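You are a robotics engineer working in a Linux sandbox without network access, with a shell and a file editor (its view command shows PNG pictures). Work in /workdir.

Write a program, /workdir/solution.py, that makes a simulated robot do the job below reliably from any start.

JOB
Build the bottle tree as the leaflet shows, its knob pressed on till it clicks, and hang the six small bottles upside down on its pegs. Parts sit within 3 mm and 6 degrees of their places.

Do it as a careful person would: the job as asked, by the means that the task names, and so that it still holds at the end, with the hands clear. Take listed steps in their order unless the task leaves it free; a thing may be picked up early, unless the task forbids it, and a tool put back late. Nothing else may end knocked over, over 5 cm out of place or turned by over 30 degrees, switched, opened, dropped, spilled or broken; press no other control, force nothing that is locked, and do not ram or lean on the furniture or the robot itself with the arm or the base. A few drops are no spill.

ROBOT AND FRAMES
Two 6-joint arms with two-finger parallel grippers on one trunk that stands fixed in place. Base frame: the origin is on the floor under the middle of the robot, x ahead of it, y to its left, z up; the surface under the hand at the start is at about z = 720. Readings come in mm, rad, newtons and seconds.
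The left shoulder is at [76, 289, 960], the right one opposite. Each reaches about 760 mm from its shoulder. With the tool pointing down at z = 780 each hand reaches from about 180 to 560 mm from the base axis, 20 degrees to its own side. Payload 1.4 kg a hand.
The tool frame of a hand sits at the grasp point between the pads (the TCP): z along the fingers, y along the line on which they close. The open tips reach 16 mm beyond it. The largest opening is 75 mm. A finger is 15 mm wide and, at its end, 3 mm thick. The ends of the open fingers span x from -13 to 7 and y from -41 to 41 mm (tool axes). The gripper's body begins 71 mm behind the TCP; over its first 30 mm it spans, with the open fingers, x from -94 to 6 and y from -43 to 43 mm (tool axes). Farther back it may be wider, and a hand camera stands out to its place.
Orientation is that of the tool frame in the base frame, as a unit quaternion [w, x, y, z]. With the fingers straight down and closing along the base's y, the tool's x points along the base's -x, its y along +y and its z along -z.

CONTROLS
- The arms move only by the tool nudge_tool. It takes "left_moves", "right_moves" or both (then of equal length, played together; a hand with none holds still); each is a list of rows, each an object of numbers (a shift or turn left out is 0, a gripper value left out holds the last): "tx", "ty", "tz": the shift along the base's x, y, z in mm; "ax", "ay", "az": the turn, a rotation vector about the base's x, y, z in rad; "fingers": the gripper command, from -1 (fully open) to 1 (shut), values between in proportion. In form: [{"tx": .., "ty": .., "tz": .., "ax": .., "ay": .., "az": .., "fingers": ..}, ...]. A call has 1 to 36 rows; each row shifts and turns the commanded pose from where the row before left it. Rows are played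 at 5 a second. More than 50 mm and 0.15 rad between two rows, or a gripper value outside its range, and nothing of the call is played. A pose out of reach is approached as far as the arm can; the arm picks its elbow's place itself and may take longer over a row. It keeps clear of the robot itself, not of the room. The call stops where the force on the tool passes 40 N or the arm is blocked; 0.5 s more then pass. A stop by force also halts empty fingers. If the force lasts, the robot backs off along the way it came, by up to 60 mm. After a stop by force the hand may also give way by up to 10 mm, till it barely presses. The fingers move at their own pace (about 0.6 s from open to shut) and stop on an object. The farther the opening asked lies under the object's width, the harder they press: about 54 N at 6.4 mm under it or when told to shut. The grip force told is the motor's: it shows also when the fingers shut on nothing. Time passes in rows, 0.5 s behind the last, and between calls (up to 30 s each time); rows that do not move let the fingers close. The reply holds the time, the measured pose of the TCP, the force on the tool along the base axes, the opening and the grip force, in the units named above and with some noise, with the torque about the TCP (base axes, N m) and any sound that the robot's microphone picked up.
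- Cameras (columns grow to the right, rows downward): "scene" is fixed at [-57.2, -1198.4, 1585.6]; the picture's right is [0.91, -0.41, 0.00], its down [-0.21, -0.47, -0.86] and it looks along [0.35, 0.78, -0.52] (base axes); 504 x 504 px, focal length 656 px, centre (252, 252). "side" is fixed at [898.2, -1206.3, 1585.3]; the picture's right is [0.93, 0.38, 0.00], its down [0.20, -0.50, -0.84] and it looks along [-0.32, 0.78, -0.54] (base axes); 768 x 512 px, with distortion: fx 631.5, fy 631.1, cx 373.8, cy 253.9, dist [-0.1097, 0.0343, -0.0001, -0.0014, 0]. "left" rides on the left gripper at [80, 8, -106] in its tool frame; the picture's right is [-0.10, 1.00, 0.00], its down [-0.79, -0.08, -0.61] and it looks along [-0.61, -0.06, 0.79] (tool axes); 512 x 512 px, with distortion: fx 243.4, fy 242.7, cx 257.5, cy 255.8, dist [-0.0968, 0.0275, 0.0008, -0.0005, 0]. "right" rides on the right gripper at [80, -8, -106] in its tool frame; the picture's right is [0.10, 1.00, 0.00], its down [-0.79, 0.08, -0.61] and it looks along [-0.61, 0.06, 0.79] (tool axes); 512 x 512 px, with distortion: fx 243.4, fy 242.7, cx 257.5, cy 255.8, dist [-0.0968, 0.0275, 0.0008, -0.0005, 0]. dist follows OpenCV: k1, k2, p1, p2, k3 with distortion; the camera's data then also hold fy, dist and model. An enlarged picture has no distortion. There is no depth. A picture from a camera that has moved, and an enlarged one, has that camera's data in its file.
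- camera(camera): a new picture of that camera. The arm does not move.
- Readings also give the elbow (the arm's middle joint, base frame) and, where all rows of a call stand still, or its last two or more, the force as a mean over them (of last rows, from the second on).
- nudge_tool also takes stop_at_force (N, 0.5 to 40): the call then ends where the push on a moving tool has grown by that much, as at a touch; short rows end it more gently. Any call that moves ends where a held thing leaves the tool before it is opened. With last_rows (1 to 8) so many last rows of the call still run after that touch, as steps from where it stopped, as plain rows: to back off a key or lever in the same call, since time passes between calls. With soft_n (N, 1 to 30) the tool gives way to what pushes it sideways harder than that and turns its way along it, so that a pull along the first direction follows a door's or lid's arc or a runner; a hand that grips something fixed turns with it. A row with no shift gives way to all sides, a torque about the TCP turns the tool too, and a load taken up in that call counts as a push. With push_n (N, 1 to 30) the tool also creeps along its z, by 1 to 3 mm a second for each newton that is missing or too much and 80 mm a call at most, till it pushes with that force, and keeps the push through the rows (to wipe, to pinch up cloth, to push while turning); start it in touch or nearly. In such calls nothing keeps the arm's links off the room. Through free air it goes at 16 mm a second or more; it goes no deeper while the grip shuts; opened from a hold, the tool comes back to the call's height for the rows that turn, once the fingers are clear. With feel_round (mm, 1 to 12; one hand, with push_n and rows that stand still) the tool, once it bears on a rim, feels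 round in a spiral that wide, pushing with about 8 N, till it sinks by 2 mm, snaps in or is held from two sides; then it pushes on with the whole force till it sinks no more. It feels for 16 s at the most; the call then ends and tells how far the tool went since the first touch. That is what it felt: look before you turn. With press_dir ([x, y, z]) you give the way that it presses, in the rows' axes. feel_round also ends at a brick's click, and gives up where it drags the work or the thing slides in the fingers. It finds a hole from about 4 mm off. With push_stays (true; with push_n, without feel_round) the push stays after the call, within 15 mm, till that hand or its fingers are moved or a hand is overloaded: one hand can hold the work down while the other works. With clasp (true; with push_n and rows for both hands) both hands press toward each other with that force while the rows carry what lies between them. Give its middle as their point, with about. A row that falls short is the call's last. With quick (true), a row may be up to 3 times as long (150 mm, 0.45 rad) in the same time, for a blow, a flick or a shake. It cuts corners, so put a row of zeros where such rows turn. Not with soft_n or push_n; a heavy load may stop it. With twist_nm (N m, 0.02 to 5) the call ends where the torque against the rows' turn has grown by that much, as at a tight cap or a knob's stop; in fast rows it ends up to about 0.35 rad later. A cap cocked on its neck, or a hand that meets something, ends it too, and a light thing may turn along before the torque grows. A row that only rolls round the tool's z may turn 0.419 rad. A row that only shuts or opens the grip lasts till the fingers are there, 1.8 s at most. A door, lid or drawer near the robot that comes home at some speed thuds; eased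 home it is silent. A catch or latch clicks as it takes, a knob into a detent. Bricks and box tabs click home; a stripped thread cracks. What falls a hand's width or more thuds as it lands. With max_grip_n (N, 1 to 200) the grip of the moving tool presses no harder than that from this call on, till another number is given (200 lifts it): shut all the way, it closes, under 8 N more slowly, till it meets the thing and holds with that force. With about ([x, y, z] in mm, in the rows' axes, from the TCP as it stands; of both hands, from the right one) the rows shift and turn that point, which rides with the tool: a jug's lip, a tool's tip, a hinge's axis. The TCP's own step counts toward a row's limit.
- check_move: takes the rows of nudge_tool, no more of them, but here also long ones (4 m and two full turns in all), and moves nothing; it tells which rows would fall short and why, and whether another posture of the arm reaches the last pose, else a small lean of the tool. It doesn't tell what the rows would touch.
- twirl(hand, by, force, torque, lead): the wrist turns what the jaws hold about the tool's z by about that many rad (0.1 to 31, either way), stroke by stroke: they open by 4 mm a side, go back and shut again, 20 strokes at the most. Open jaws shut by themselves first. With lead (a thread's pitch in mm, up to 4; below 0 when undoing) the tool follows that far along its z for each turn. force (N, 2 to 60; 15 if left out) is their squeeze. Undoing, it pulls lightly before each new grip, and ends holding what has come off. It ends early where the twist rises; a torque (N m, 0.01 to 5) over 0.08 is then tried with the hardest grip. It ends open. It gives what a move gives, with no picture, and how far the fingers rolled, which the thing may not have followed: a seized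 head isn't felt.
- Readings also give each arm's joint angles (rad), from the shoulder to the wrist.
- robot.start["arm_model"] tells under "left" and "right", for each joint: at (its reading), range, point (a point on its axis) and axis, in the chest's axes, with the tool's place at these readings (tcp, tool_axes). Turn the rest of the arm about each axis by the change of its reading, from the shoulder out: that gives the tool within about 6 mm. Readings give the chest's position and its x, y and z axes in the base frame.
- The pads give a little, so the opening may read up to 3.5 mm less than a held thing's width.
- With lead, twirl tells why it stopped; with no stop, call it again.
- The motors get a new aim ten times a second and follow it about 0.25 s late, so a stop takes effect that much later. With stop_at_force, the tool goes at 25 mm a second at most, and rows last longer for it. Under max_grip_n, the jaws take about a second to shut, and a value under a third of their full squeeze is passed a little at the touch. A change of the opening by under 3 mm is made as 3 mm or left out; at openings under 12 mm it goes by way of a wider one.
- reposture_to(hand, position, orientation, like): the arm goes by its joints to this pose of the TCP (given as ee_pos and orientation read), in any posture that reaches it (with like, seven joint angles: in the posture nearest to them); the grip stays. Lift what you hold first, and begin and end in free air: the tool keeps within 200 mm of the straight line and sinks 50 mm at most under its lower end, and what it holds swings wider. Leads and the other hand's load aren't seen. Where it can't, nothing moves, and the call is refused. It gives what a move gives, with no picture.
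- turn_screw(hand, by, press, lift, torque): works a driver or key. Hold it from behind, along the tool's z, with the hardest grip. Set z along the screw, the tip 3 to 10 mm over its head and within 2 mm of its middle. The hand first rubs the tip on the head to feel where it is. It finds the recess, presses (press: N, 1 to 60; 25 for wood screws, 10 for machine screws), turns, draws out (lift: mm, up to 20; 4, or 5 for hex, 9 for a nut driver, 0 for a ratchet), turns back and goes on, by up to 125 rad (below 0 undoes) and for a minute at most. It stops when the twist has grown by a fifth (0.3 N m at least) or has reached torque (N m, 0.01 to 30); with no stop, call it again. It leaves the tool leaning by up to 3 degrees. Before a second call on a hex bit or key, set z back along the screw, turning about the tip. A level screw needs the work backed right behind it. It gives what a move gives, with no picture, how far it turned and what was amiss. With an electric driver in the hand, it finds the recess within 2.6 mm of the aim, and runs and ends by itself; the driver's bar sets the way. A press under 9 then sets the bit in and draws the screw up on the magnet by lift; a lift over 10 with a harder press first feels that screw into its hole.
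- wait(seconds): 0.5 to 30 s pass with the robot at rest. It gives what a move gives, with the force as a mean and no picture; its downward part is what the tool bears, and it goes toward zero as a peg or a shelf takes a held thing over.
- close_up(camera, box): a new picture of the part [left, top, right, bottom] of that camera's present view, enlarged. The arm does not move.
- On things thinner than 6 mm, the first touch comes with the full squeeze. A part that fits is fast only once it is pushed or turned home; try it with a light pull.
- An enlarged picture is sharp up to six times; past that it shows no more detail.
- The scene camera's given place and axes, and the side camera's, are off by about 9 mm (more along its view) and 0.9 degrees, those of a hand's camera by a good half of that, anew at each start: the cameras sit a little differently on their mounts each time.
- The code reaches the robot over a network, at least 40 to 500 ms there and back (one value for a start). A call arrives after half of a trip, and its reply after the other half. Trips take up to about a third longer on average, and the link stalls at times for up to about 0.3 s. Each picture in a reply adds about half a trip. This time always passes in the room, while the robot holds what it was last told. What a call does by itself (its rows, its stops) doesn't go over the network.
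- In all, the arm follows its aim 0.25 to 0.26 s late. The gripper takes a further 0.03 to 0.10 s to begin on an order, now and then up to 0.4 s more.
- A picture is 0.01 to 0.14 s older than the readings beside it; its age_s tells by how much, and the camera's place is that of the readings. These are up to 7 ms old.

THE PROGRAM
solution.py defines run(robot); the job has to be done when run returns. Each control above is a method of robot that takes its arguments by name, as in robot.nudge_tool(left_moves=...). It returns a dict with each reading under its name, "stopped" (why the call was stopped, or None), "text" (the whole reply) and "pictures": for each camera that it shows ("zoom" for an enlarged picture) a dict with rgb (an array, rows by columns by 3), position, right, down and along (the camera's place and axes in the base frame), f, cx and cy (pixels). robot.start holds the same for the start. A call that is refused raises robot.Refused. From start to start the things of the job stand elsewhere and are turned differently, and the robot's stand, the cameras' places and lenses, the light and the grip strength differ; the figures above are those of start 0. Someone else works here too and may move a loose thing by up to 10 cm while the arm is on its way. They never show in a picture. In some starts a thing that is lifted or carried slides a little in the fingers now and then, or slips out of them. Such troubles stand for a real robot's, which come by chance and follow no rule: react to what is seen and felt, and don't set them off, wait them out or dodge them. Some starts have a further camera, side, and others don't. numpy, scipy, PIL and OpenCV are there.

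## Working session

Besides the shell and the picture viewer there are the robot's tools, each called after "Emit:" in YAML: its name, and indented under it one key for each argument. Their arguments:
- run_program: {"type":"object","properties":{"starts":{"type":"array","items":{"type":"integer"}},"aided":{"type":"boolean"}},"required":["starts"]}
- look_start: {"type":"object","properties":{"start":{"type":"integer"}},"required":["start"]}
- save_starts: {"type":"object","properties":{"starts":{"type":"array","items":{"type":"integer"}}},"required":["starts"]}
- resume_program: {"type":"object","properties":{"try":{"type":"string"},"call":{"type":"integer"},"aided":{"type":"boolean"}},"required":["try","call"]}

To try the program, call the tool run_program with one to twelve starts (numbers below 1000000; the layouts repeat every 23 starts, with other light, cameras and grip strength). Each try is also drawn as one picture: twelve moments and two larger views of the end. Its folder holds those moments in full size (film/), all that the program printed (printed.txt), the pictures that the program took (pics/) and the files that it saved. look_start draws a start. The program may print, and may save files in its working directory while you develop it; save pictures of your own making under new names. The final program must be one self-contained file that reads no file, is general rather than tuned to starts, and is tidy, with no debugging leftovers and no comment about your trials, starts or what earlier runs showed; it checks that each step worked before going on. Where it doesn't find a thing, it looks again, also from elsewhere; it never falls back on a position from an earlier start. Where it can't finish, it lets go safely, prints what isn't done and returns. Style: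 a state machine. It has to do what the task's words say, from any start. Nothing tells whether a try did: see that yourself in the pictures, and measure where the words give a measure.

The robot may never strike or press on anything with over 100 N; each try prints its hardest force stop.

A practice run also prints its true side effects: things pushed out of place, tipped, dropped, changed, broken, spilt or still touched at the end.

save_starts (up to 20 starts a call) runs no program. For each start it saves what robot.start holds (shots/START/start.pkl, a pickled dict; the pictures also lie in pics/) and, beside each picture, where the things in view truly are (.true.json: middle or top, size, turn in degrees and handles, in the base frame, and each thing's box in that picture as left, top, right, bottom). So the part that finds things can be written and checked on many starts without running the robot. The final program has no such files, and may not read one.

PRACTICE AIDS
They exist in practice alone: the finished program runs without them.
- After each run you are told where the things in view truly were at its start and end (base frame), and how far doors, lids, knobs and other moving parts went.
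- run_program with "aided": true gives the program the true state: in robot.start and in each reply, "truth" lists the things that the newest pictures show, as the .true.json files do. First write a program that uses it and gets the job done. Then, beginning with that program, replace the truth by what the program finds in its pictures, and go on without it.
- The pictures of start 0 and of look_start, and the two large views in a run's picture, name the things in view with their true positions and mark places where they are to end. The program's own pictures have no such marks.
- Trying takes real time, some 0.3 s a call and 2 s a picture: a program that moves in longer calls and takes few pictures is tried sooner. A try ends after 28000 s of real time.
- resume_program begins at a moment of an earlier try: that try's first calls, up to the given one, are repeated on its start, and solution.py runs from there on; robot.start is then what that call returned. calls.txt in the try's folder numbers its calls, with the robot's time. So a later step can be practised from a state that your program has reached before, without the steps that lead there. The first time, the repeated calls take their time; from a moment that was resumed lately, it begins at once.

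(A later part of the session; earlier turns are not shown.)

```bash
cd /workdir; cat > tools/mont.py <<'E'
import sys, cv2, numpy as np
def mont(files, out, cols=3, size=None):
    ims=[cv2.imread(f) if isinstance(f,str) else f for f in files]
    if size: ims=[cv2.resize(i,(int(i.shape[1]*size/i.shape[0]),size),interpolation=cv2.INTER_AREA if i.shape[0]>size else cv2.INTER_CUBIC) for i in ims]
    h=max(i.shape[0] for i in ims); w=max(i.shape[1] for i in ims)
    rows=(len(ims)+cols-1)//cols
    M=np.zeros((rows*h,cols*w,3),np.uint8)
    for k,i in enumerate(ims):
        r,c=divmod(k,cols); M[r*h:r*h+i.shape[0],c*w:c*w+i.shape[1]]=i
    cv2.imwrite(out,M)
if __name__=='__main__':
    mont(sys.argv[4:],sys.argv[1],int(sys.argv[2]),int(sys.argv[3]) or None)
E
python3 tools/mont.py tmp/m1.png 4 0 shots/{1,2,3,4,5,6,7,8,9,10,11,13}/pics/000_scene.png
python3 tools/mont.py tmp/m2.png 3 0 shots/{1,2,3,4,5,6,7,8,9}/pics/000_side.png
cat > solution.py <<'E'
def run(robot):
    r=robot.close_up(camera='scene', box=[310,100,440,230])
    print(r.keys(), r['text'])
    print({k:v for k,v in r['pictures']['zoom'].items() if k!='rgb'}, r['pictures']['zoom']['rgb'].shape)
    robot.close_up(camera='scene', box=[320,110,400,190])
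    robot.close_up(camera='scene', box=[190,230,320,350])
    robot.close_up(camera='scene', box=[235,155,315,245])
    robot.close_up(camera='side', box=[320,215,440,320])
    robot.close_up(camera='side', box=[470,160,560,260])
    robot.close_up(camera='side', box=[345,160,425,240])
    robot.close_up(camera='side', box=[330,365,420,465])
    robot.close_up(camera='right', box=[190,120,360,280])
    robot.close_up(camera='left', box=[280,110,440,240])
E
```

```text
(no output)
```

View /workdir/tmp/m1.png

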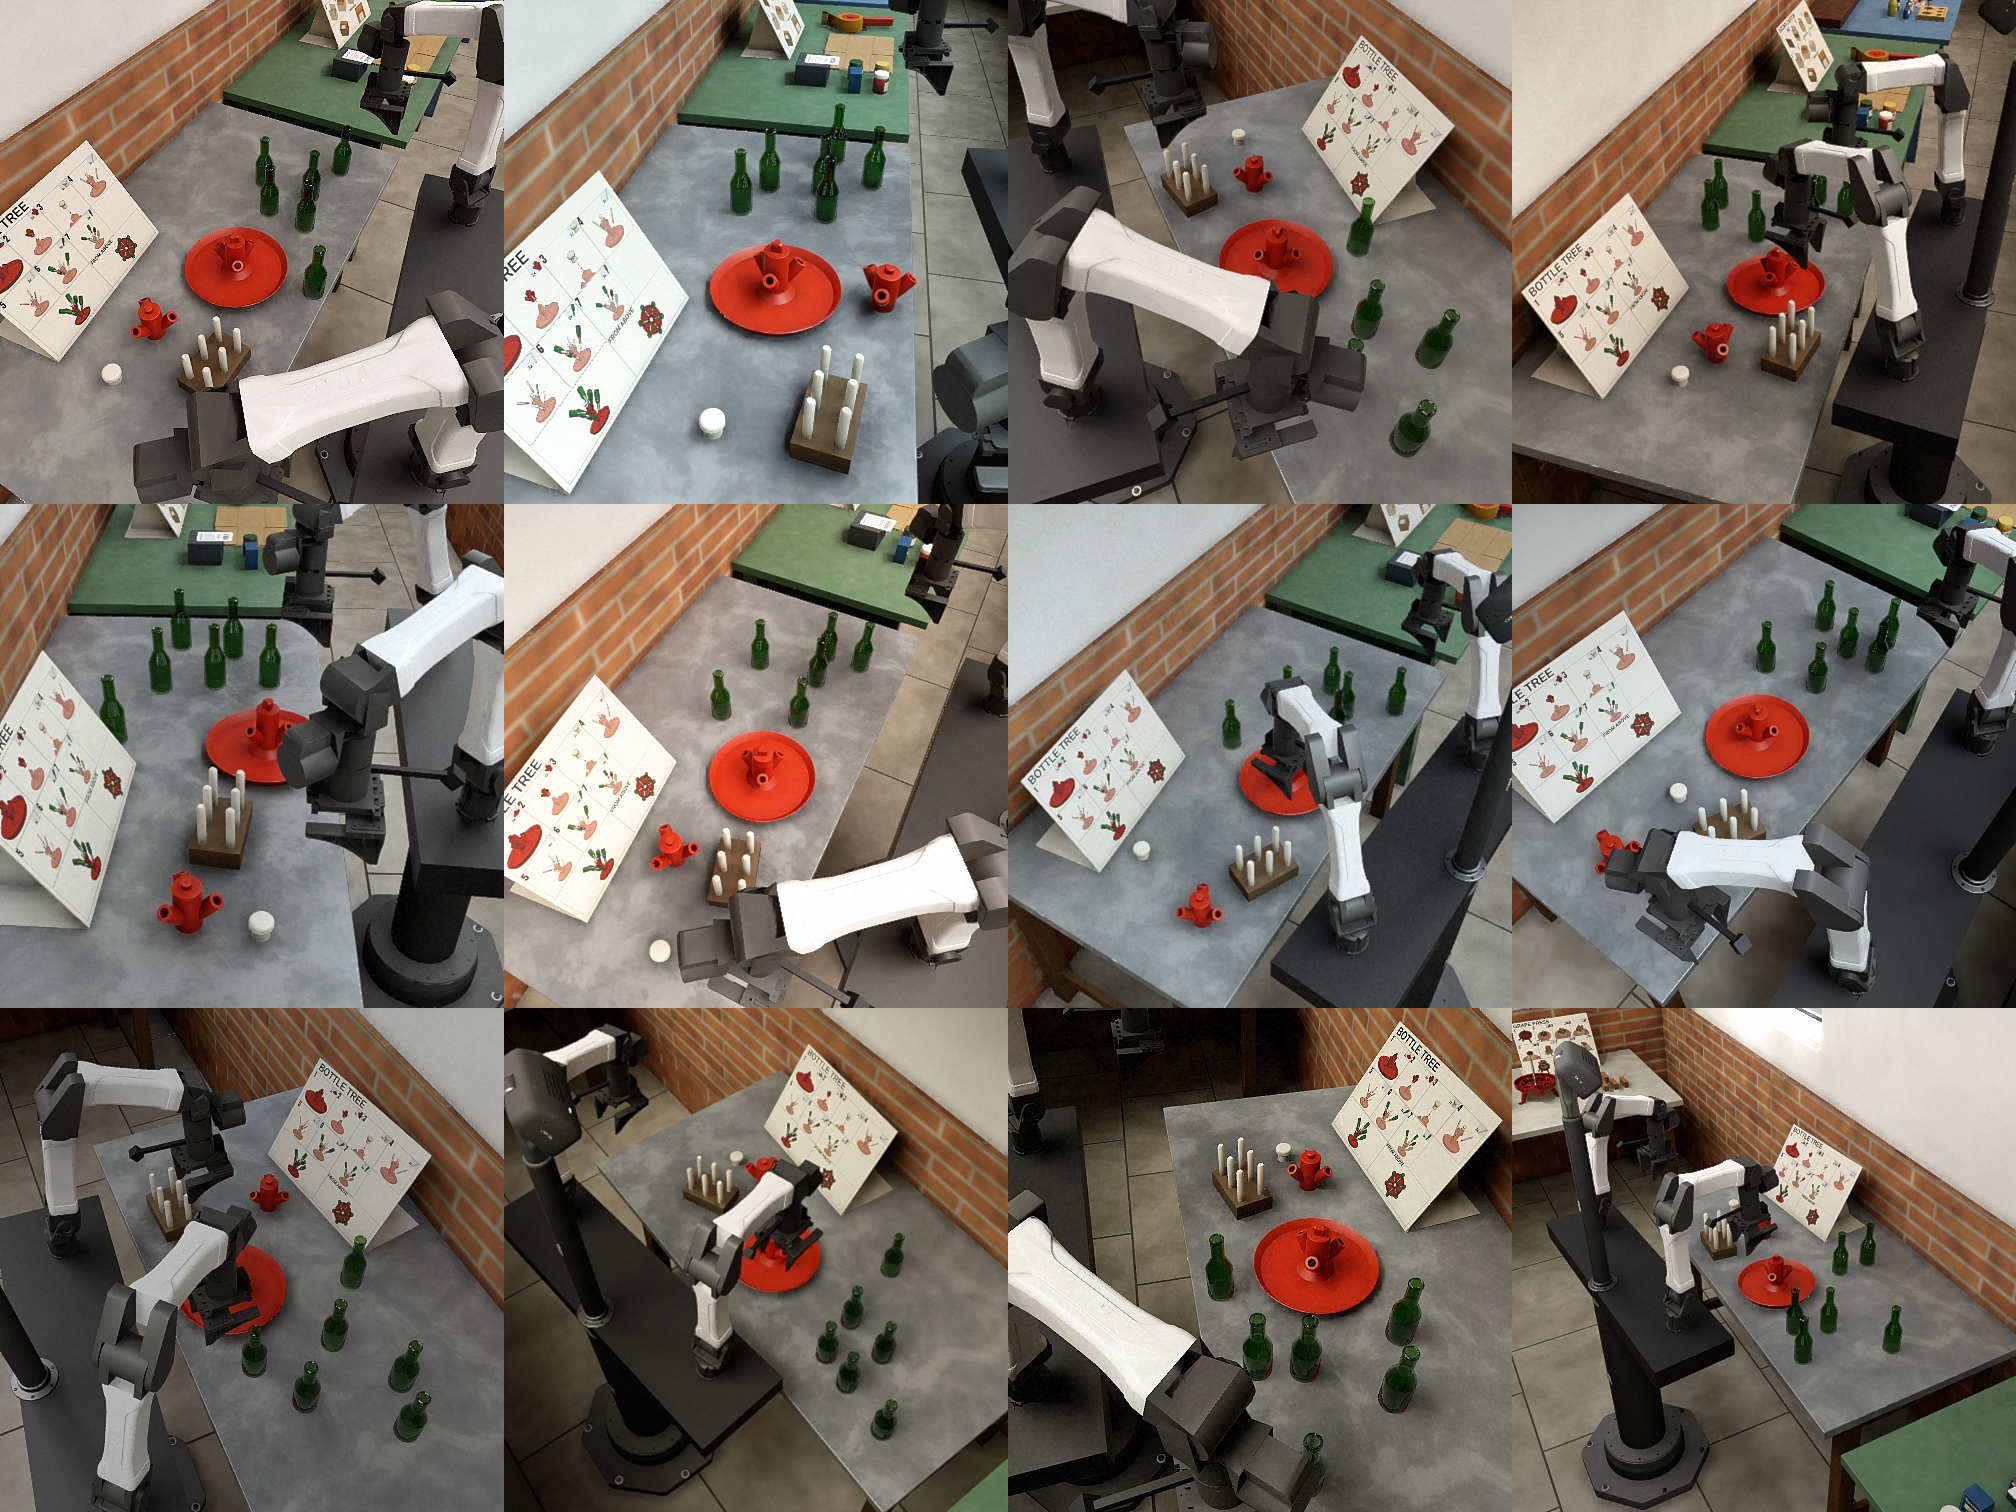

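View /workdir/tmp/m2.png

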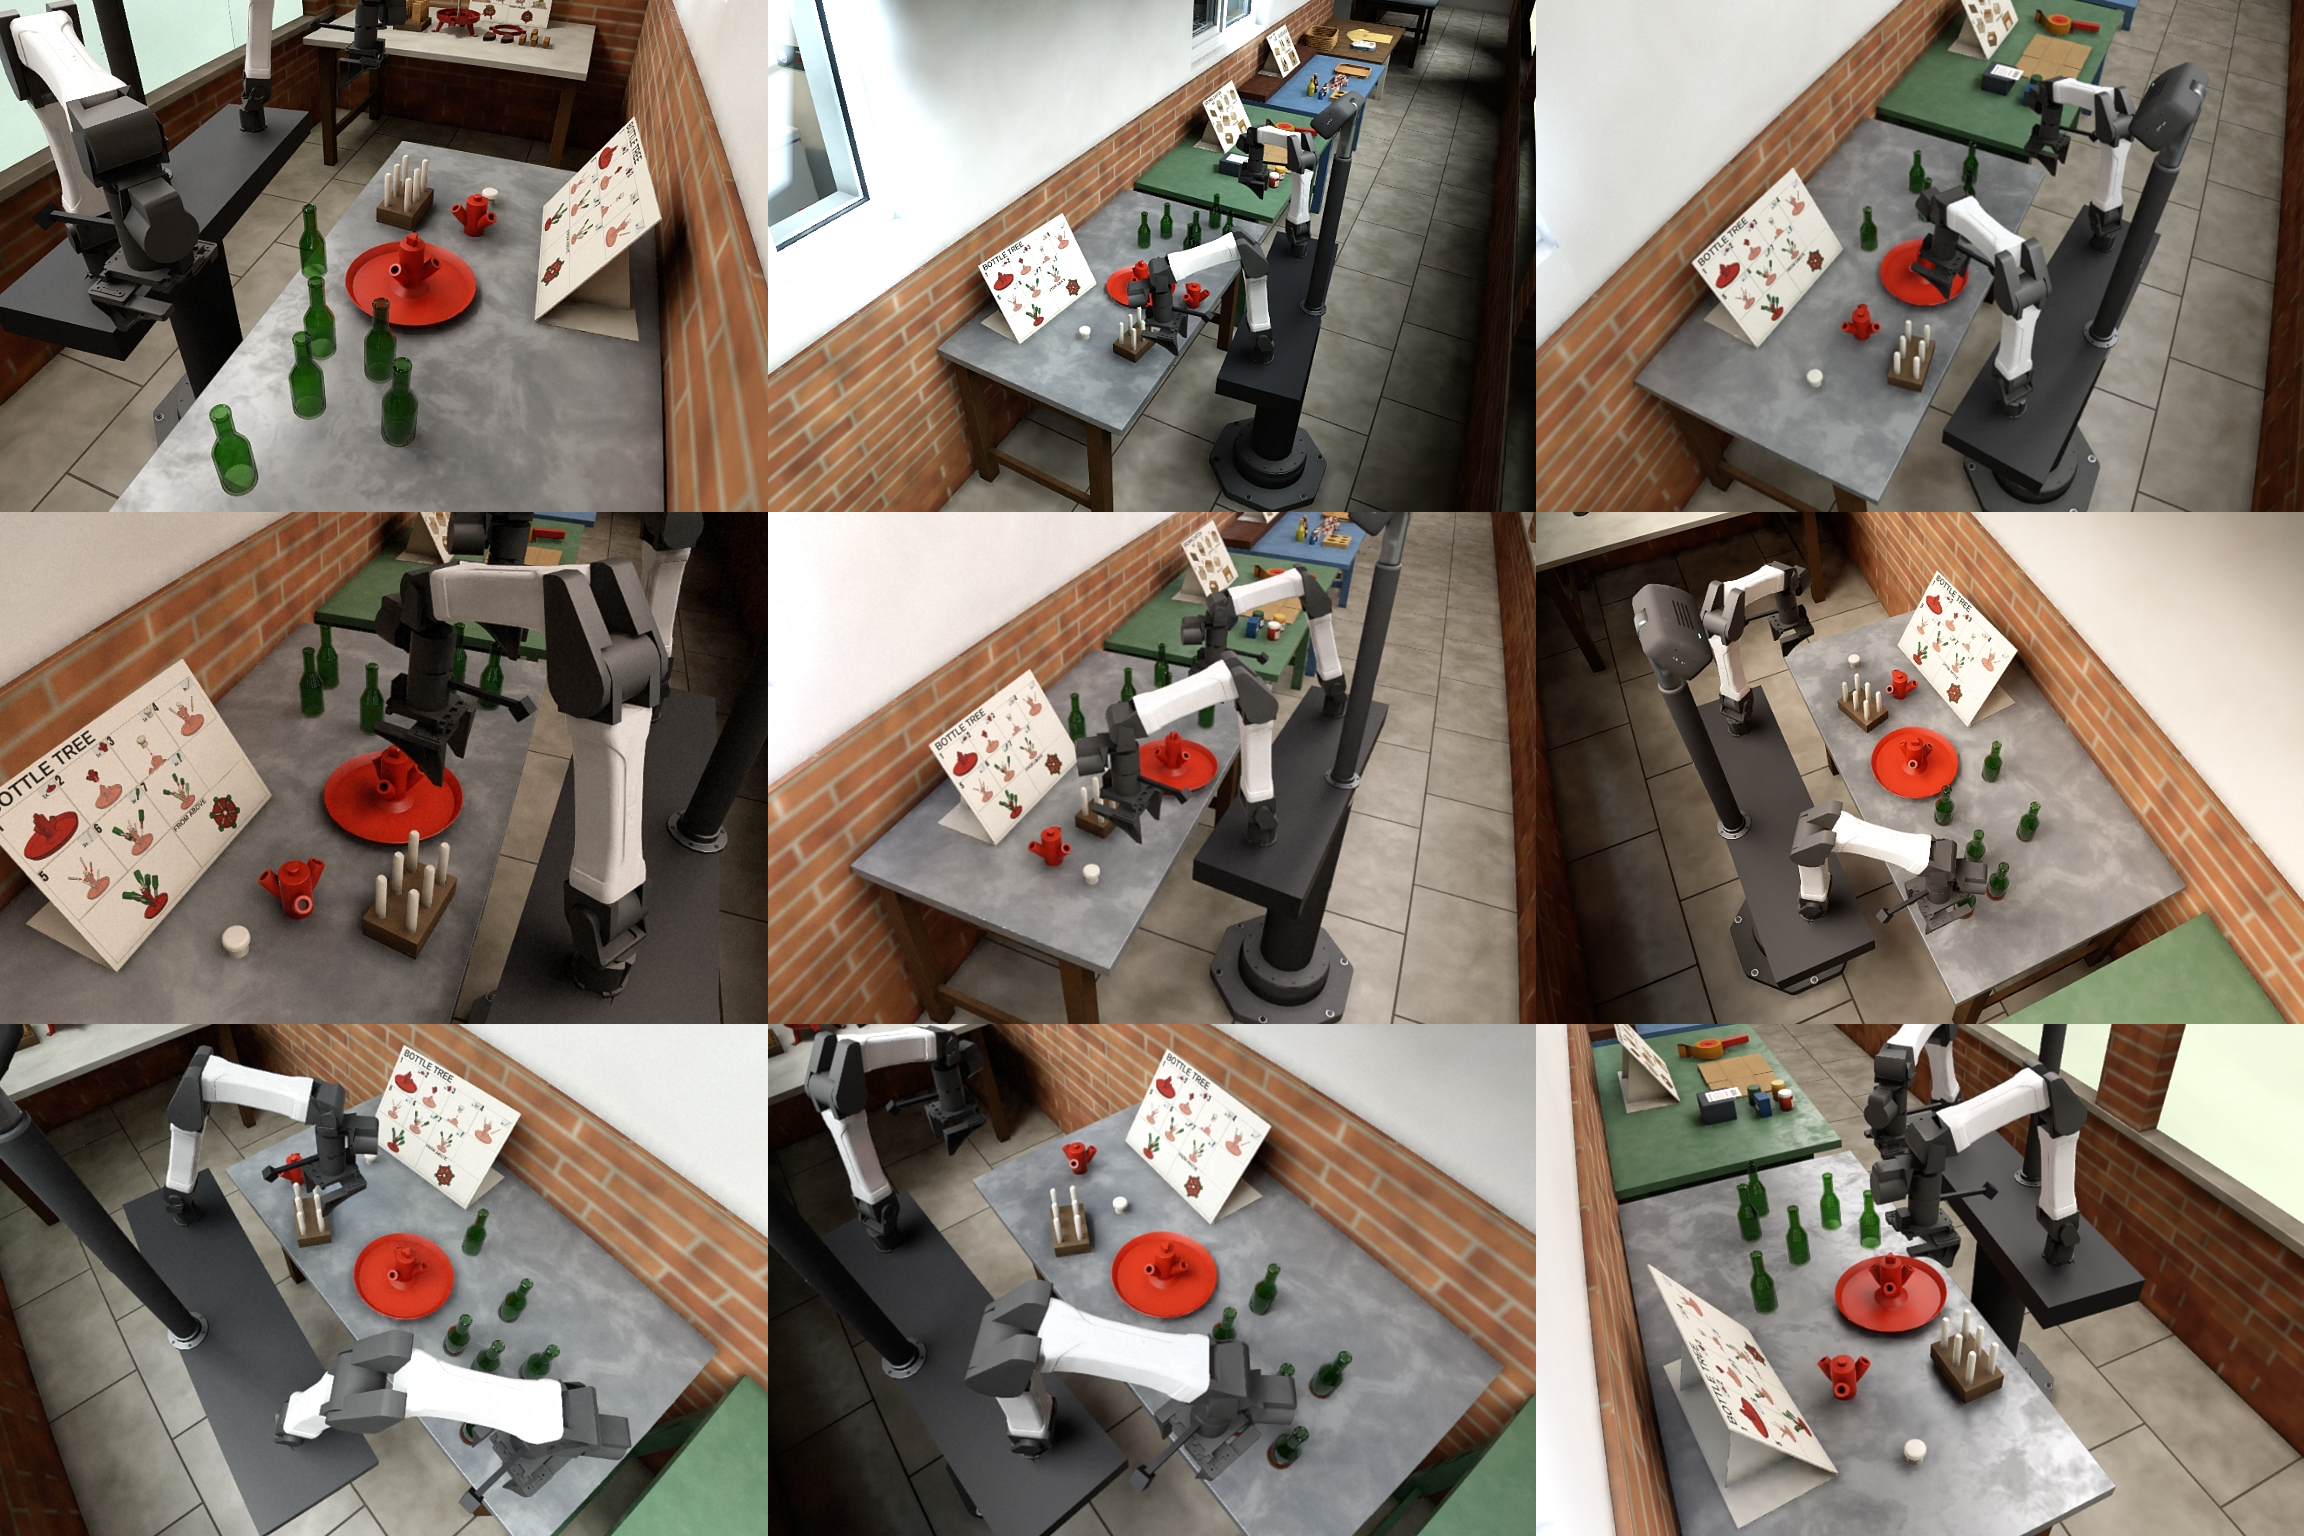

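Emit:
run_program:
  starts: [0]
  aided: true

```text
start 0: the program ran to its end; ended at 7 s after 10 calls; force stops 0; side effects: none; picture: runs/003_start0/film.png
truly, at the start (base frame, mm): bottle tree foot middle [429.0, -71.0, 785.0], turned -94.0 degrees; upper tier middle [678.0, 439.0, 768.0], turned 0.0 degrees; draining peg middle [327.0, 248.0, 785.0], turned -89.0 degrees; small sauce bottle middle [641.0, -126.0, 800.0], turned 43.0 degrees; draining peg middle [377.0, 249.0, 785.0], turned -89.0 degrees; small sauce bottle middle [473.0, -391.0, 800.0], turned 170.0 degrees; draining peg middle [328.0, 198.0, 785.0], turned -89.0 degrees; small sauce bottle middle [674.0, -347.0, 800.0], turned 139.0 degrees; draining peg middle [378.0, 199.0, 785.0], turned -89.0 degrees; small sauce bottle middle [395.0, -287.0, 800.0], turned 154.0 degrees; draining peg middle [329.0, 148.0, 785.0], turned -89.0 degrees; small sauce bottle middle [489.0, -278.0, 800.0], turned -141.0 degrees; draining peg middle [379.0, 149.0, 785.0], turned -89.0 degrees; small sauce bottle middle [618.0, -531.0, 800.0], turned 17.0 degrees; top knob middle [648.0, 152.0, 738.0], turned 50.0 degrees; peg holder middle [353.0, 199.0, 740.0], turned -89.0 degrees
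truly, at the end (base frame, mm): bottle tree foot middle [429.0, -71.0, 785.0], turned -94.0 degrees; upper tier middle [678.0, 439.0, 768.0], turned 0.0 degrees; draining peg middle [327.0, 248.0, 785.0], turned -89.0 degrees; small sauce bottle middle [641.0, -126.0, 800.0], turned 43.0 degrees; draining peg middle [377.0, 249.0, 785.0], turned -89.0 degrees; small sauce bottle middle [473.0, -391.0, 800.0], turned 170.0 degrees; draining peg middle [328.0, 198.0, 785.0], turned -89.0 degrees; small sauce bottle middle [674.0, -347.0, 800.0], turned 139.0 degrees; draining peg middle [378.0, 199.0, 785.0], turned -89.0 degrees; small sauce bottle middle [395.0, -287.0, 800.0], turned 154.0 degrees; draining peg middle [329.0, 148.0, 785.0], turned -89.0 degrees; small sauce bottle middle [489.0, -278.0, 800.0], turned -141.0 degrees; draining peg middle [379.0, 149.0, 785.0], turned -89.0 degrees; small sauce bottle middle [618.0, -531.0, 800.0], turned 17.0 degrees; top knob middle [648.0, 152.0, 738.0], turned 50.0 degrees; peg holder middle [353.0, 199.0, 740.0], turned -89.0 degrees
dict_keys(['stopped', 'text', '3.88 times; it has an f, cx and cy of its own', 'truth', 'pictures']) 3.88 times; it has an f, cx and cy of its own
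{'position': array([  -57.2, -1198.4,  1585.6]), 'right': array([ 0.9139, -0.406 ,  0.    ]), 'down': array([-0.2092, -0.4708, -0.8571]), 'along': array([ 0.3479,  0.7833, -0.5152]), 'f': 2541.8, 'cx': -224.9, 'cy': 589.3, 'age_s': 0.125} (504, 504, 3)
```

```bash
cd /workdir; ls -R runs/003_start0; cat runs/003_start0/calls.txt; python3 tools/mont.py tmp/m1.png 4 0 runs/003_start0/pics/*zoom*.png
```

```text
runs/003_start0:
calls.txt
film
film.png
pics
printed.txt
solution.py

runs/003_start0/film:
00_0s.png
01_0s.png
02_0s.png
03_5s.png
04_5s.png
05_5s.png
06_5s.png
07_5s.png
08_5s.png
09_7s.png
10_7s.png
11_7s.png

runs/003_start0/pics:
000_left.json
000_left.png
000_right.json
000_right.png
000_scene.json
000_scene.png
000_side.json
000_side.png
001_zoom.json
001_zoom.png
002_zoom.json
002_zoom.png
003_zoom.json
003_zoom.png
004_zoom.json
004_zoom.png
005_zoom.json
005_zoom.png
006_zoom.json
006_zoom.png
007_zoom.json
007_zoom.png
008_zoom.json
008_zoom.png
010_zoom.json
010_zoom.png
011_zoom.json
011_zoom.png
1 0.3 s close_up
2 0.9 s close_up
3 1.6 s close_up
4 2.3 s close_up
5 3.2 s close_up
6 4.0 s close_up
7 4.6 s close_up
8 5.3 s close_up
9 6.0 s close_up
10 6.7 s close_up
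```

View /workdir/tmp/m1.png

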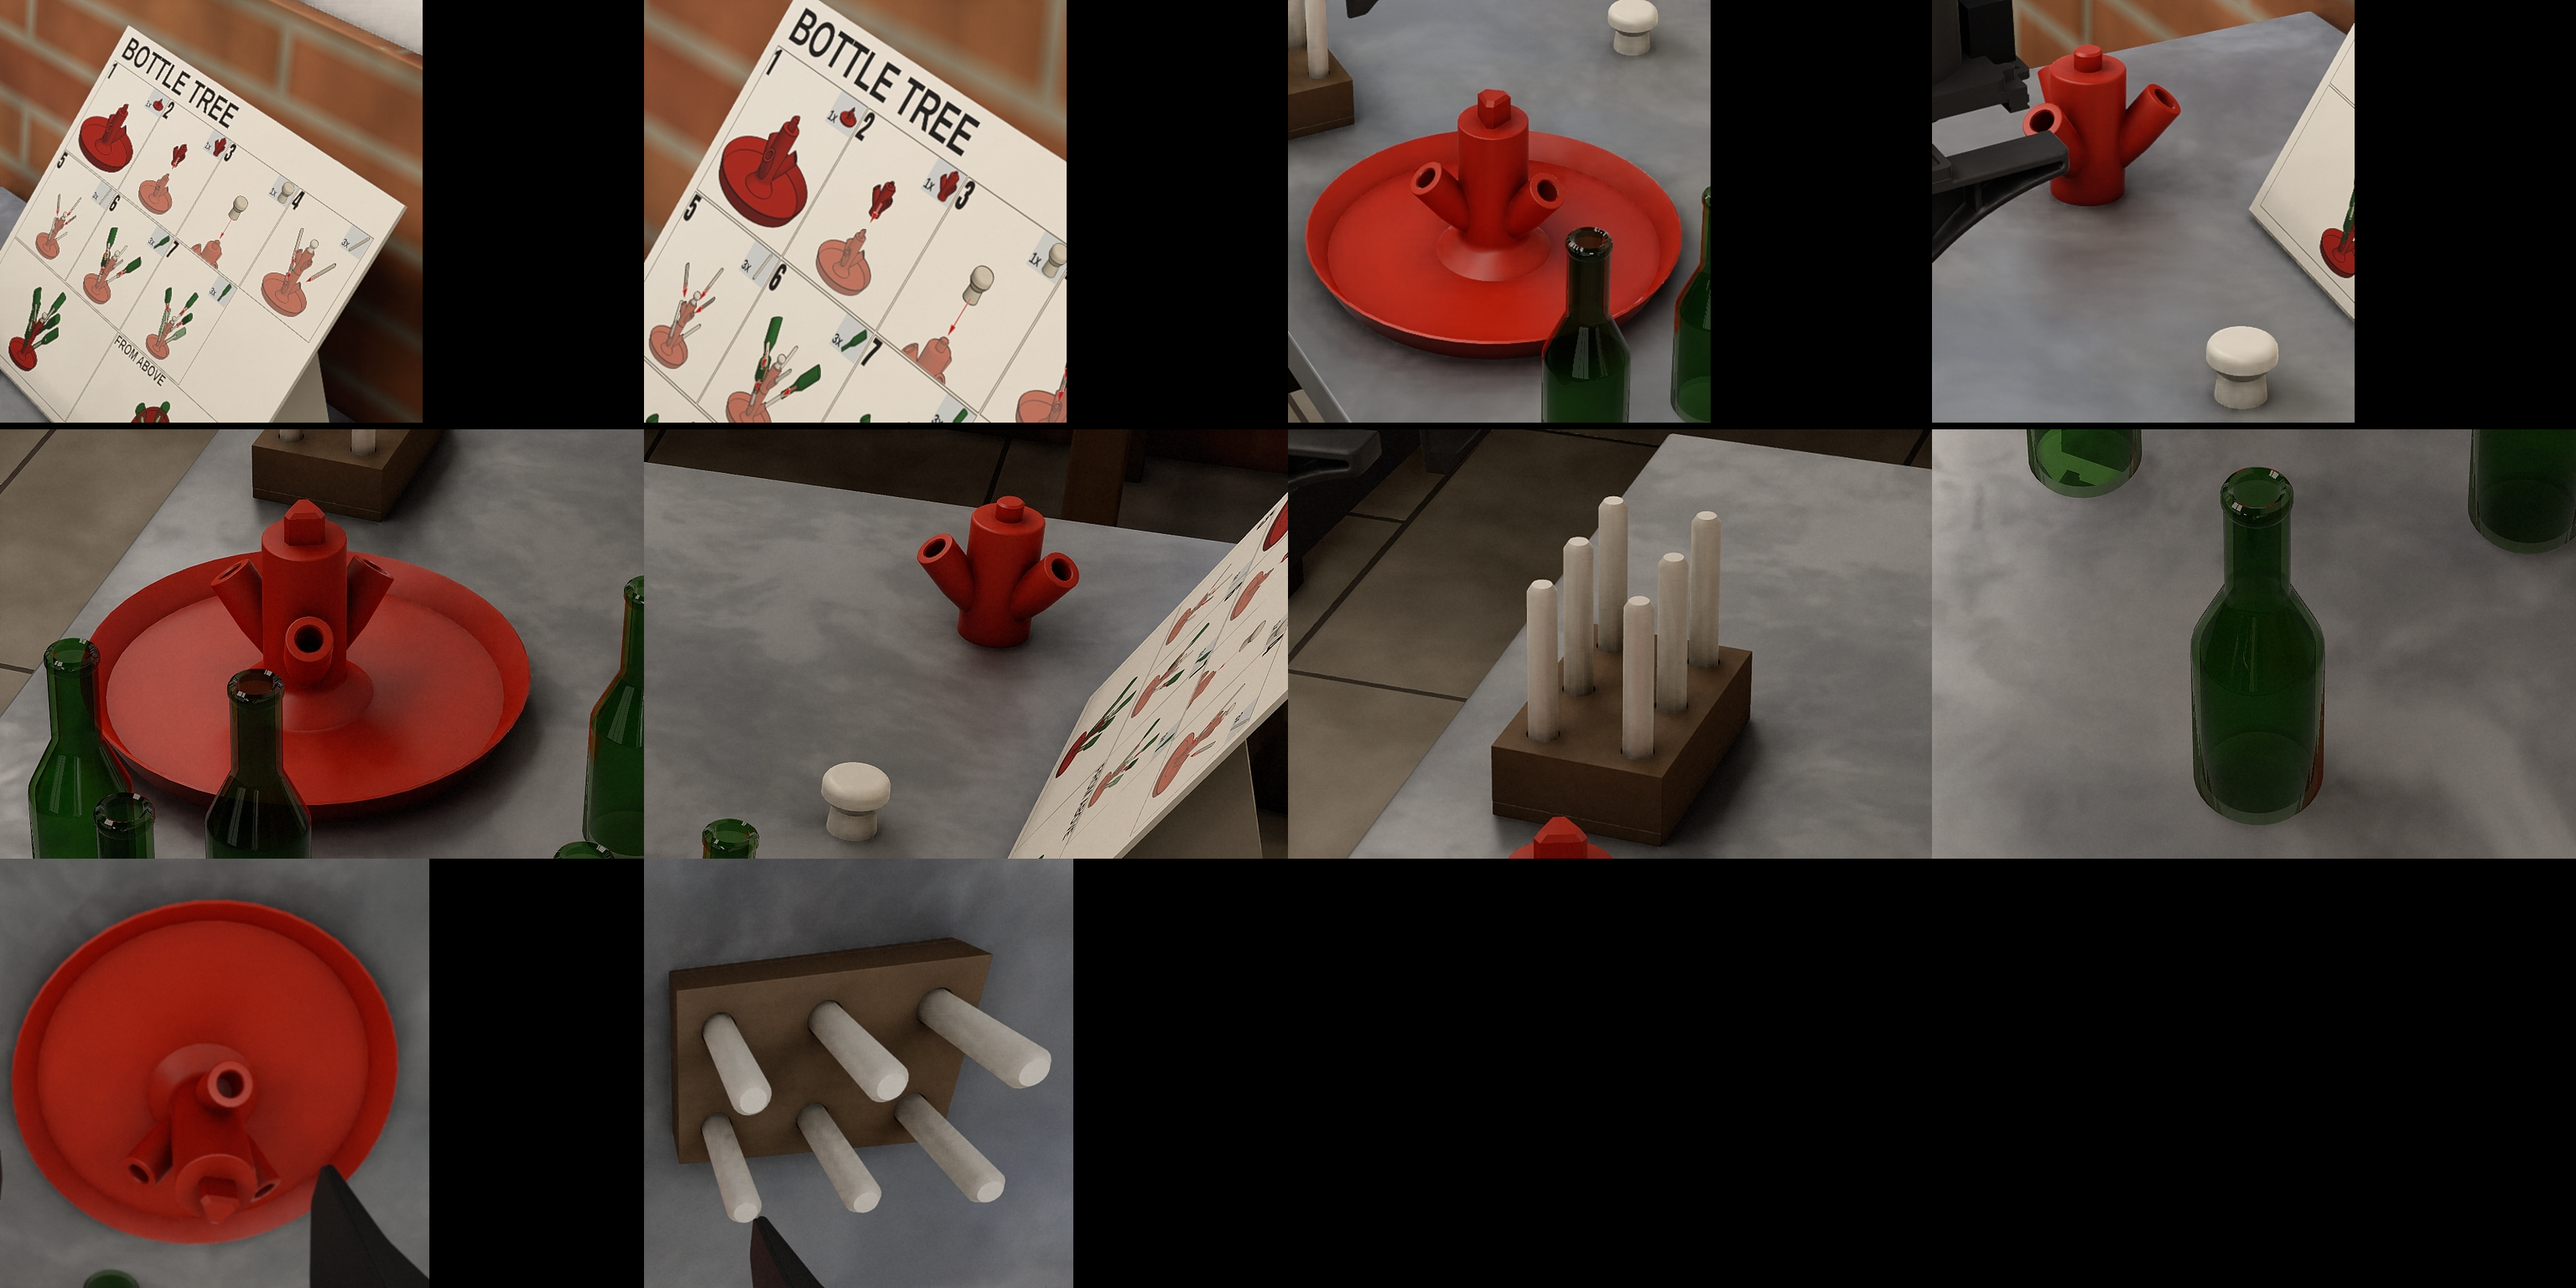

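View /workdir/runs/003_start0/film.png

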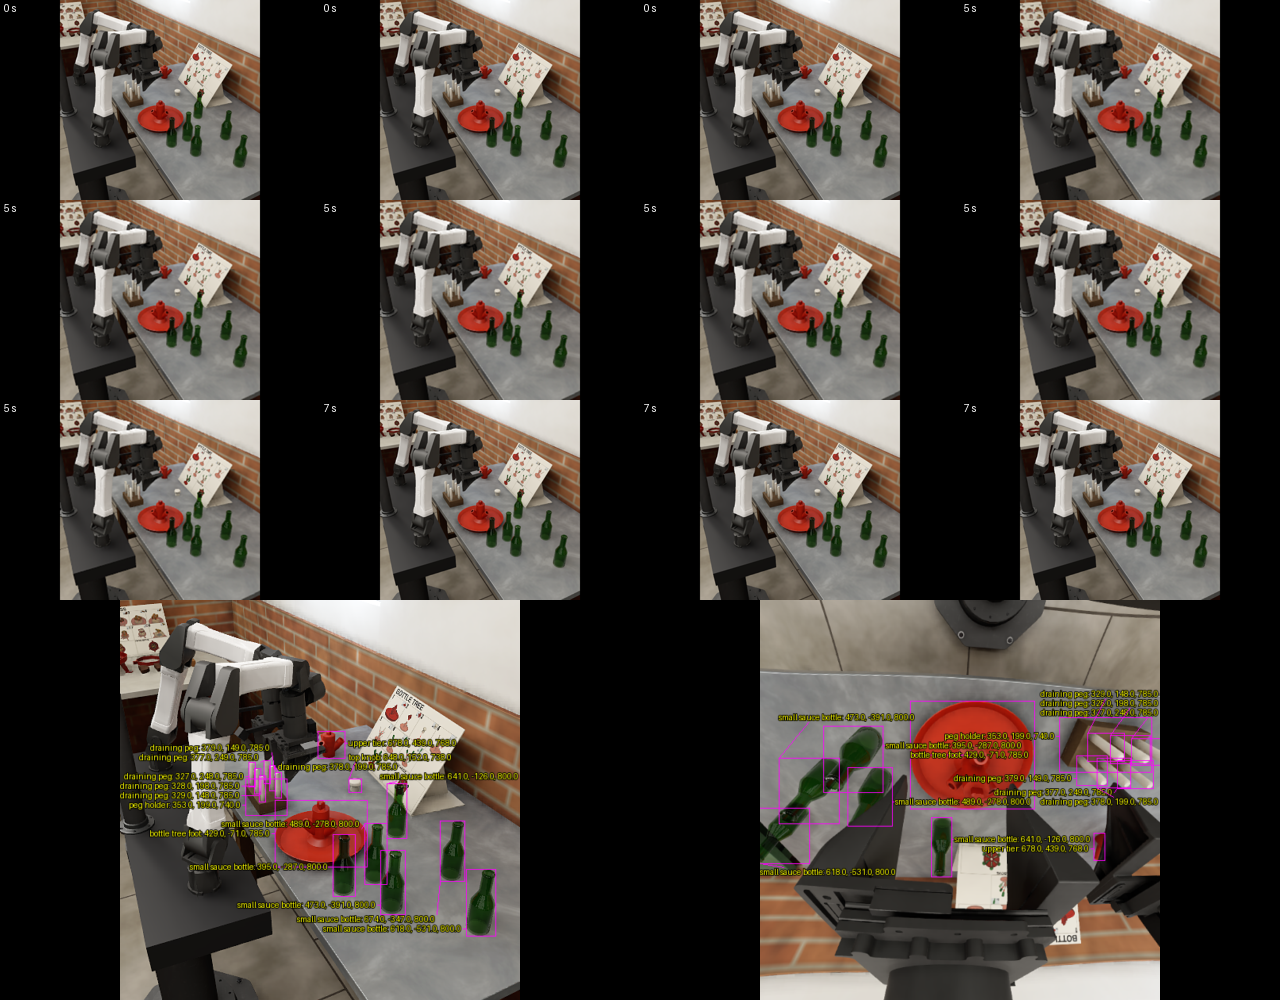

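```bash
cd /workdir; cat > solution.py <<'E'
import numpy as np
def run(robot):
    for box in ([330,10,450,130],[390,60,510,180],[325,70,445,190],[350,120,470,240]):
        robot.close_up(camera='scene', box=box)
    T=robot.start['truth']
    print(T if isinstance(T,dict) else T[:2])
    r=robot.check_move(left_moves=[dict(tx=100)])
    print(r)
    r=robot.nudge_tool(left_moves=[dict(tz=30)]*3)
    print({k:v for k,v in r.items() if k not in('pictures','truth')}, r['pictures'].keys())
    r=robot.wait(seconds=1)
    print({k:v for k,v in r.items() if k not in('pictures','truth')}, r['pictures'].keys())
    r=robot.camera(camera='left')
    print({k:v for k,v in r.items() if k not in('pictures','truth')}, r['pictures'].keys())
    r=robot.check_move(left_moves=[dict(tx=700)])
    print(r)
    print([a for a in dir(robot)])
E
```

```text
(no output)
```

Emit:
run_program:
  starts: [11]
  aided: true

```text
start 11: the program crashed; ended at 1 s after 2 calls; force stops 0; side effects: none; picture: runs/004_start11/film.png
truly, at the start (base frame, mm): bottle tree foot middle [598.0, -88.0, 785.0], turned 86.0 degrees; upper tier middle [674.0, 160.0, 768.0], turned -140.0 degrees; draining peg middle [468.0, 215.0, 785.0], turned -78.0 degrees; small sauce bottle middle [420.0, -286.0, 800.0], turned 172.0 degrees; draining peg middle [517.0, 225.0, 785.0], turned -78.0 degrees; small sauce bottle middle [393.0, -96.0, 800.0], turned 107.0 degrees; draining peg middle [478.0, 166.0, 785.0], turned -78.0 degrees; small sauce bottle middle [500.0, -311.0, 800.0], turned 55.0 degrees; draining peg middle [527.0, 176.0, 785.0], turned -78.0 degrees; small sauce bottle middle [441.0, -502.0, 800.0], turned 121.0 degrees; draining peg middle [488.0, 117.0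, 785.0], turned -78.0 degrees; small sauce bottle middle [699.0, -285.0, 800.0], turned 53.0 degrees; draining peg middle [537.0, 128.0, 785.0], turned -78.0 degrees; small sauce bottle middle [632.0, -408.0, 800.0], turned -172.0 degrees; top knob middle [638.0, 279.0, 738.0], turned -157.0 degrees; peg holder middle [503.0, 171.0, 740.0], turned -78.0 degrees
truly, at the end (base frame, mm): bottle tree foot middle [598.0, -88.0, 785.0], turned 86.0 degrees; upper tier middle [674.0, 160.0, 768.0], turned -140.0 degrees; draining peg middle [468.0, 215.0, 785.0], turned -78.0 degrees; small sauce bottle middle [420.0, -286.0, 800.0], turned 172.0 degrees; draining peg middle [517.0, 225.0, 785.0], turned -78.0 degrees; small sauce bottle middle [393.0, -96.0, 800.0], turned 107.0 degrees; draining peg middle [478.0, 166.0, 785.0], turned -78.0 degrees; small sauce bottle middle [500.0, -311.0, 800.0], turned 55.0 degrees; draining peg middle [527.0, 176.0, 785.0], turned -78.0 degrees; small sauce bottle middle [441.0, -502.0, 800.0], turned 121.0 degrees; draining peg middle [488.0, 117.0, 785.0], turned -78.0 degrees; small sauce bottle middle [699.0, -285.0, 800.0], turned 53.0 degrees; draining peg middle [537.0, 128.0, 785.0], turned -78.0 degrees; small sauce bottle middle [632.0, -408.0, 800.0], turned -172.0 degrees; top knob middle [638.0, 279.0, 738.0], turned -157.0 degrees; peg holder middle [503.0, 171.0, 740.0], turned -78.0 degrees
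Traceback (most recent call last):
  File "solution.py", line 4, in run
    robot.close_up(camera='scene', box=box)
    ~~~~~~~~~~~~~~^^^^^^^^^^^^^^^^^^^^^^^^^
Refused: 510 is not a number from 0 to 504
```

```bash
cd /workdir; sed -i 's/\[390,60,510,180\]/[384,60,504,180]/' solution.py
```

```text
(no output)
```

Emit:
run_program:
  starts: [11]
  aided: true

```text
start 11: the program ran to its end; ended at 6 s after 9 calls; force stops 0; side effects: none; picture: runs/005_start11/film.png
truly, at the start (base frame, mm): bottle tree foot middle [598.0, -88.0, 785.0], turned 86.0 degrees; upper tier middle [674.0, 160.0, 768.0], turned -140.0 degrees; draining peg middle [468.0, 215.0, 785.0], turned -78.0 degrees; small sauce bottle middle [420.0, -286.0, 800.0], turned 172.0 degrees; draining peg middle [517.0, 225.0, 785.0], turned -78.0 degrees; small sauce bottle middle [393.0, -96.0, 800.0], turned 107.0 degrees; draining peg middle [478.0, 166.0, 785.0], turned -78.0 degrees; small sauce bottle middle [500.0, -311.0, 800.0], turned 55.0 degrees; draining peg middle [527.0, 176.0, 785.0], turned -78.0 degrees; small sauce bottle middle [441.0, -502.0, 800.0], turned 121.0 degrees; draining peg middle [488.0, 117.0, 785.0], turned -78.0 degrees; small sauce bottle middle [699.0, -285.0, 800.0], turned 53.0 degrees; draining peg middle [537.0, 128.0, 785.0], turned -78.0 degrees; small sauce bottle middle [632.0, -408.0, 800.0], turned -172.0 degrees; top knob middle [638.0, 279.0, 738.0], turned -157.0 degrees; peg holder middle [503.0, 171.0, 740.0], turned -78.0 degrees
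truly, at the end (base frame, mm): bottle tree foot middle [598.0, -88.0, 785.0], turned 86.0 degrees; upper tier middle [674.0, 160.0, 768.0], turned -140.0 degrees; draining peg middle [468.0, 215.0, 785.0], turned -78.0 degrees; small sauce bottle middle [420.0, -286.0, 800.0], turned 172.0 degrees; draining peg middle [517.0, 225.0, 785.0], turned -78.0 degrees; small sauce bottle middle [393.0, -96.0, 800.0], turned 107.0 degrees; draining peg middle [478.0, 166.0, 785.0], turned -78.0 degrees; small sauce bottle middle [500.0, -311.0, 800.0], turned 55.0 degrees; draining peg middle [527.0, 176.0, 785.0], turned -78.0 degrees; small sauce bottle middle [441.0, -502.0, 800.0], turned 121.0 degrees; draining peg middle [488.0, 117.0, 785.0], turned -78.0 degrees; small sauce bottle middle [699.0, -285.0, 800.0], turned 53.0 degrees; draining peg middle [537.0, 128.0, 785.0], turned -78.0 degrees; small sauce bottle middle [632.0, -408.0, 800.0], turned -172.0 degrees; top knob middle [638.0, 279.0, 738.0], turned -157.0 degrees; peg holder middle [503.0, 171.0, 740.0], turned -78.0 degrees
8.0, 215.0, 785.0], 'size': [15.0, 15.0, 115.0], 'yaw': -78.0, 'tilt': 0, 'foot_top_z': [728.0, 843.0]}, {'name': 'small sauce bottle', 'centre': [420.0, -286.0, 800.0], 'size': [53.0, 53.0, 160.0], 'yaw': 172.0, 'tilt': 0, 'foot_top_z': [720.0, 880.0]}, {'name': 'draining peg', 'centre': [517.0, 225.0, 785.0], 'size': [15.0, 15.0, 115.0], 'yaw': -78.0, 'tilt': 0, 'foot_top_z': [728.0, 843.0]}, {'name': 'small sauce bottle', 'centre': [393.0, -96.0, 800.0], 'size': [53.0, 53.0, 160.0], 'yaw': 107.0, 'tilt': 0, 'foot_top_z': [720.0, 880.0]}, {'name': 'draining peg', 'centre': [478.0, 166.0, 785.0], 'size': [15.0, 15.0, 115.0], 'yaw': -78.0, 'tilt': 0, 'foot_top_z': [728.0, 843.0]},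 {'name': 'small sauce bottle', 'centre': [500.0, -311.0, 800.0], 'size': [53.0, 53.0, 160.0], 'yaw': 55.0, 'tilt': 0, 'foot_top_z': [720.0, 880.0]}, {'name': 'draining peg', 'centre': [527.0, 176.0, 785.0], 'size': [15.0, 15.0, 115.0], 'yaw': -78.0, 'tilt': 0, 'foot_top_z': [728.0, 843.0]}, {'name': 'small sauce bottle', 'centre': [441.0, -502.0, 800.0], 'size': [53.0, 53.0, 160.0], 'yaw': 121.0, 'tilt': 0, 'foot_top_z': [720.0, 880.0]}, {'name': 'draining peg', 'centre': [488.0, 117.0, 785.0], 'size': [15.0, 15.0, 115.0], 'yaw': -78.0, 'tilt': 0, 'foot_top_z': [728.0, 843.0]}, {'name': 'small sauce bottle', 'centre': [699.0, -285.0, 800.0], 'size': [53.0, 53.0, 160.0], 'yaw': 53.0, 'tilt': 0, 'foot_top_z': [720.0, 880.0]}, {'name': 'draining peg', 'centre': [537.0, 128.0, 785.0], 'size': [15.0, 15.0, 115.0], 'yaw': -78.0, 'tilt': 0, 'foot_top_z': [728.0, 843.0]}, {'name': 'small sauce bottle', 'centre': [632.0, -408.0, 800.0], 'size': [53.0, 53.0, 160.0], 'yaw': -172.0, 'tilt': 0, 'foot_top_z': [720.0, 880.0]}, {'name': 'top knob', 'centre': [638.0, 279.0, 738.0], 'size': [40.0, 40.0, 36.0], 'yaw': -157.0, 'tilt': 0, 'foot_top_z': [720.0, 756.0]}, {'name': 'peg holder', 'centre': [503.0, 171.0, 740.0], 'size': [140.0, 90.0, 40.0], 'yaw': -78.0, 'tilt': 0, 'foot_top_z': [720.0, 760.0]}], 'pictures': {}}
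['Refused', '__class__', '__copy__', '__deepcopy__', '__delattr__', '__dict__', '__dir__', '__doc__', '__eq__', '__firstlineno__', '__format__', '__ge__', '__getattr__', '__getattribute__', '__getstate__', '__gt__', '__hash__', '__init__', '__init_subclass__', '__le__', '__lt__', '__module__', '__ne__', '__new__', '__reduce__', '__reduce_ex__', '__repr__', '__setattr__', '__sizeof__', '__static_attributes__', '__str__', '__subclasshook__', '__weakref__', '_answer', '_n', 'start']
```

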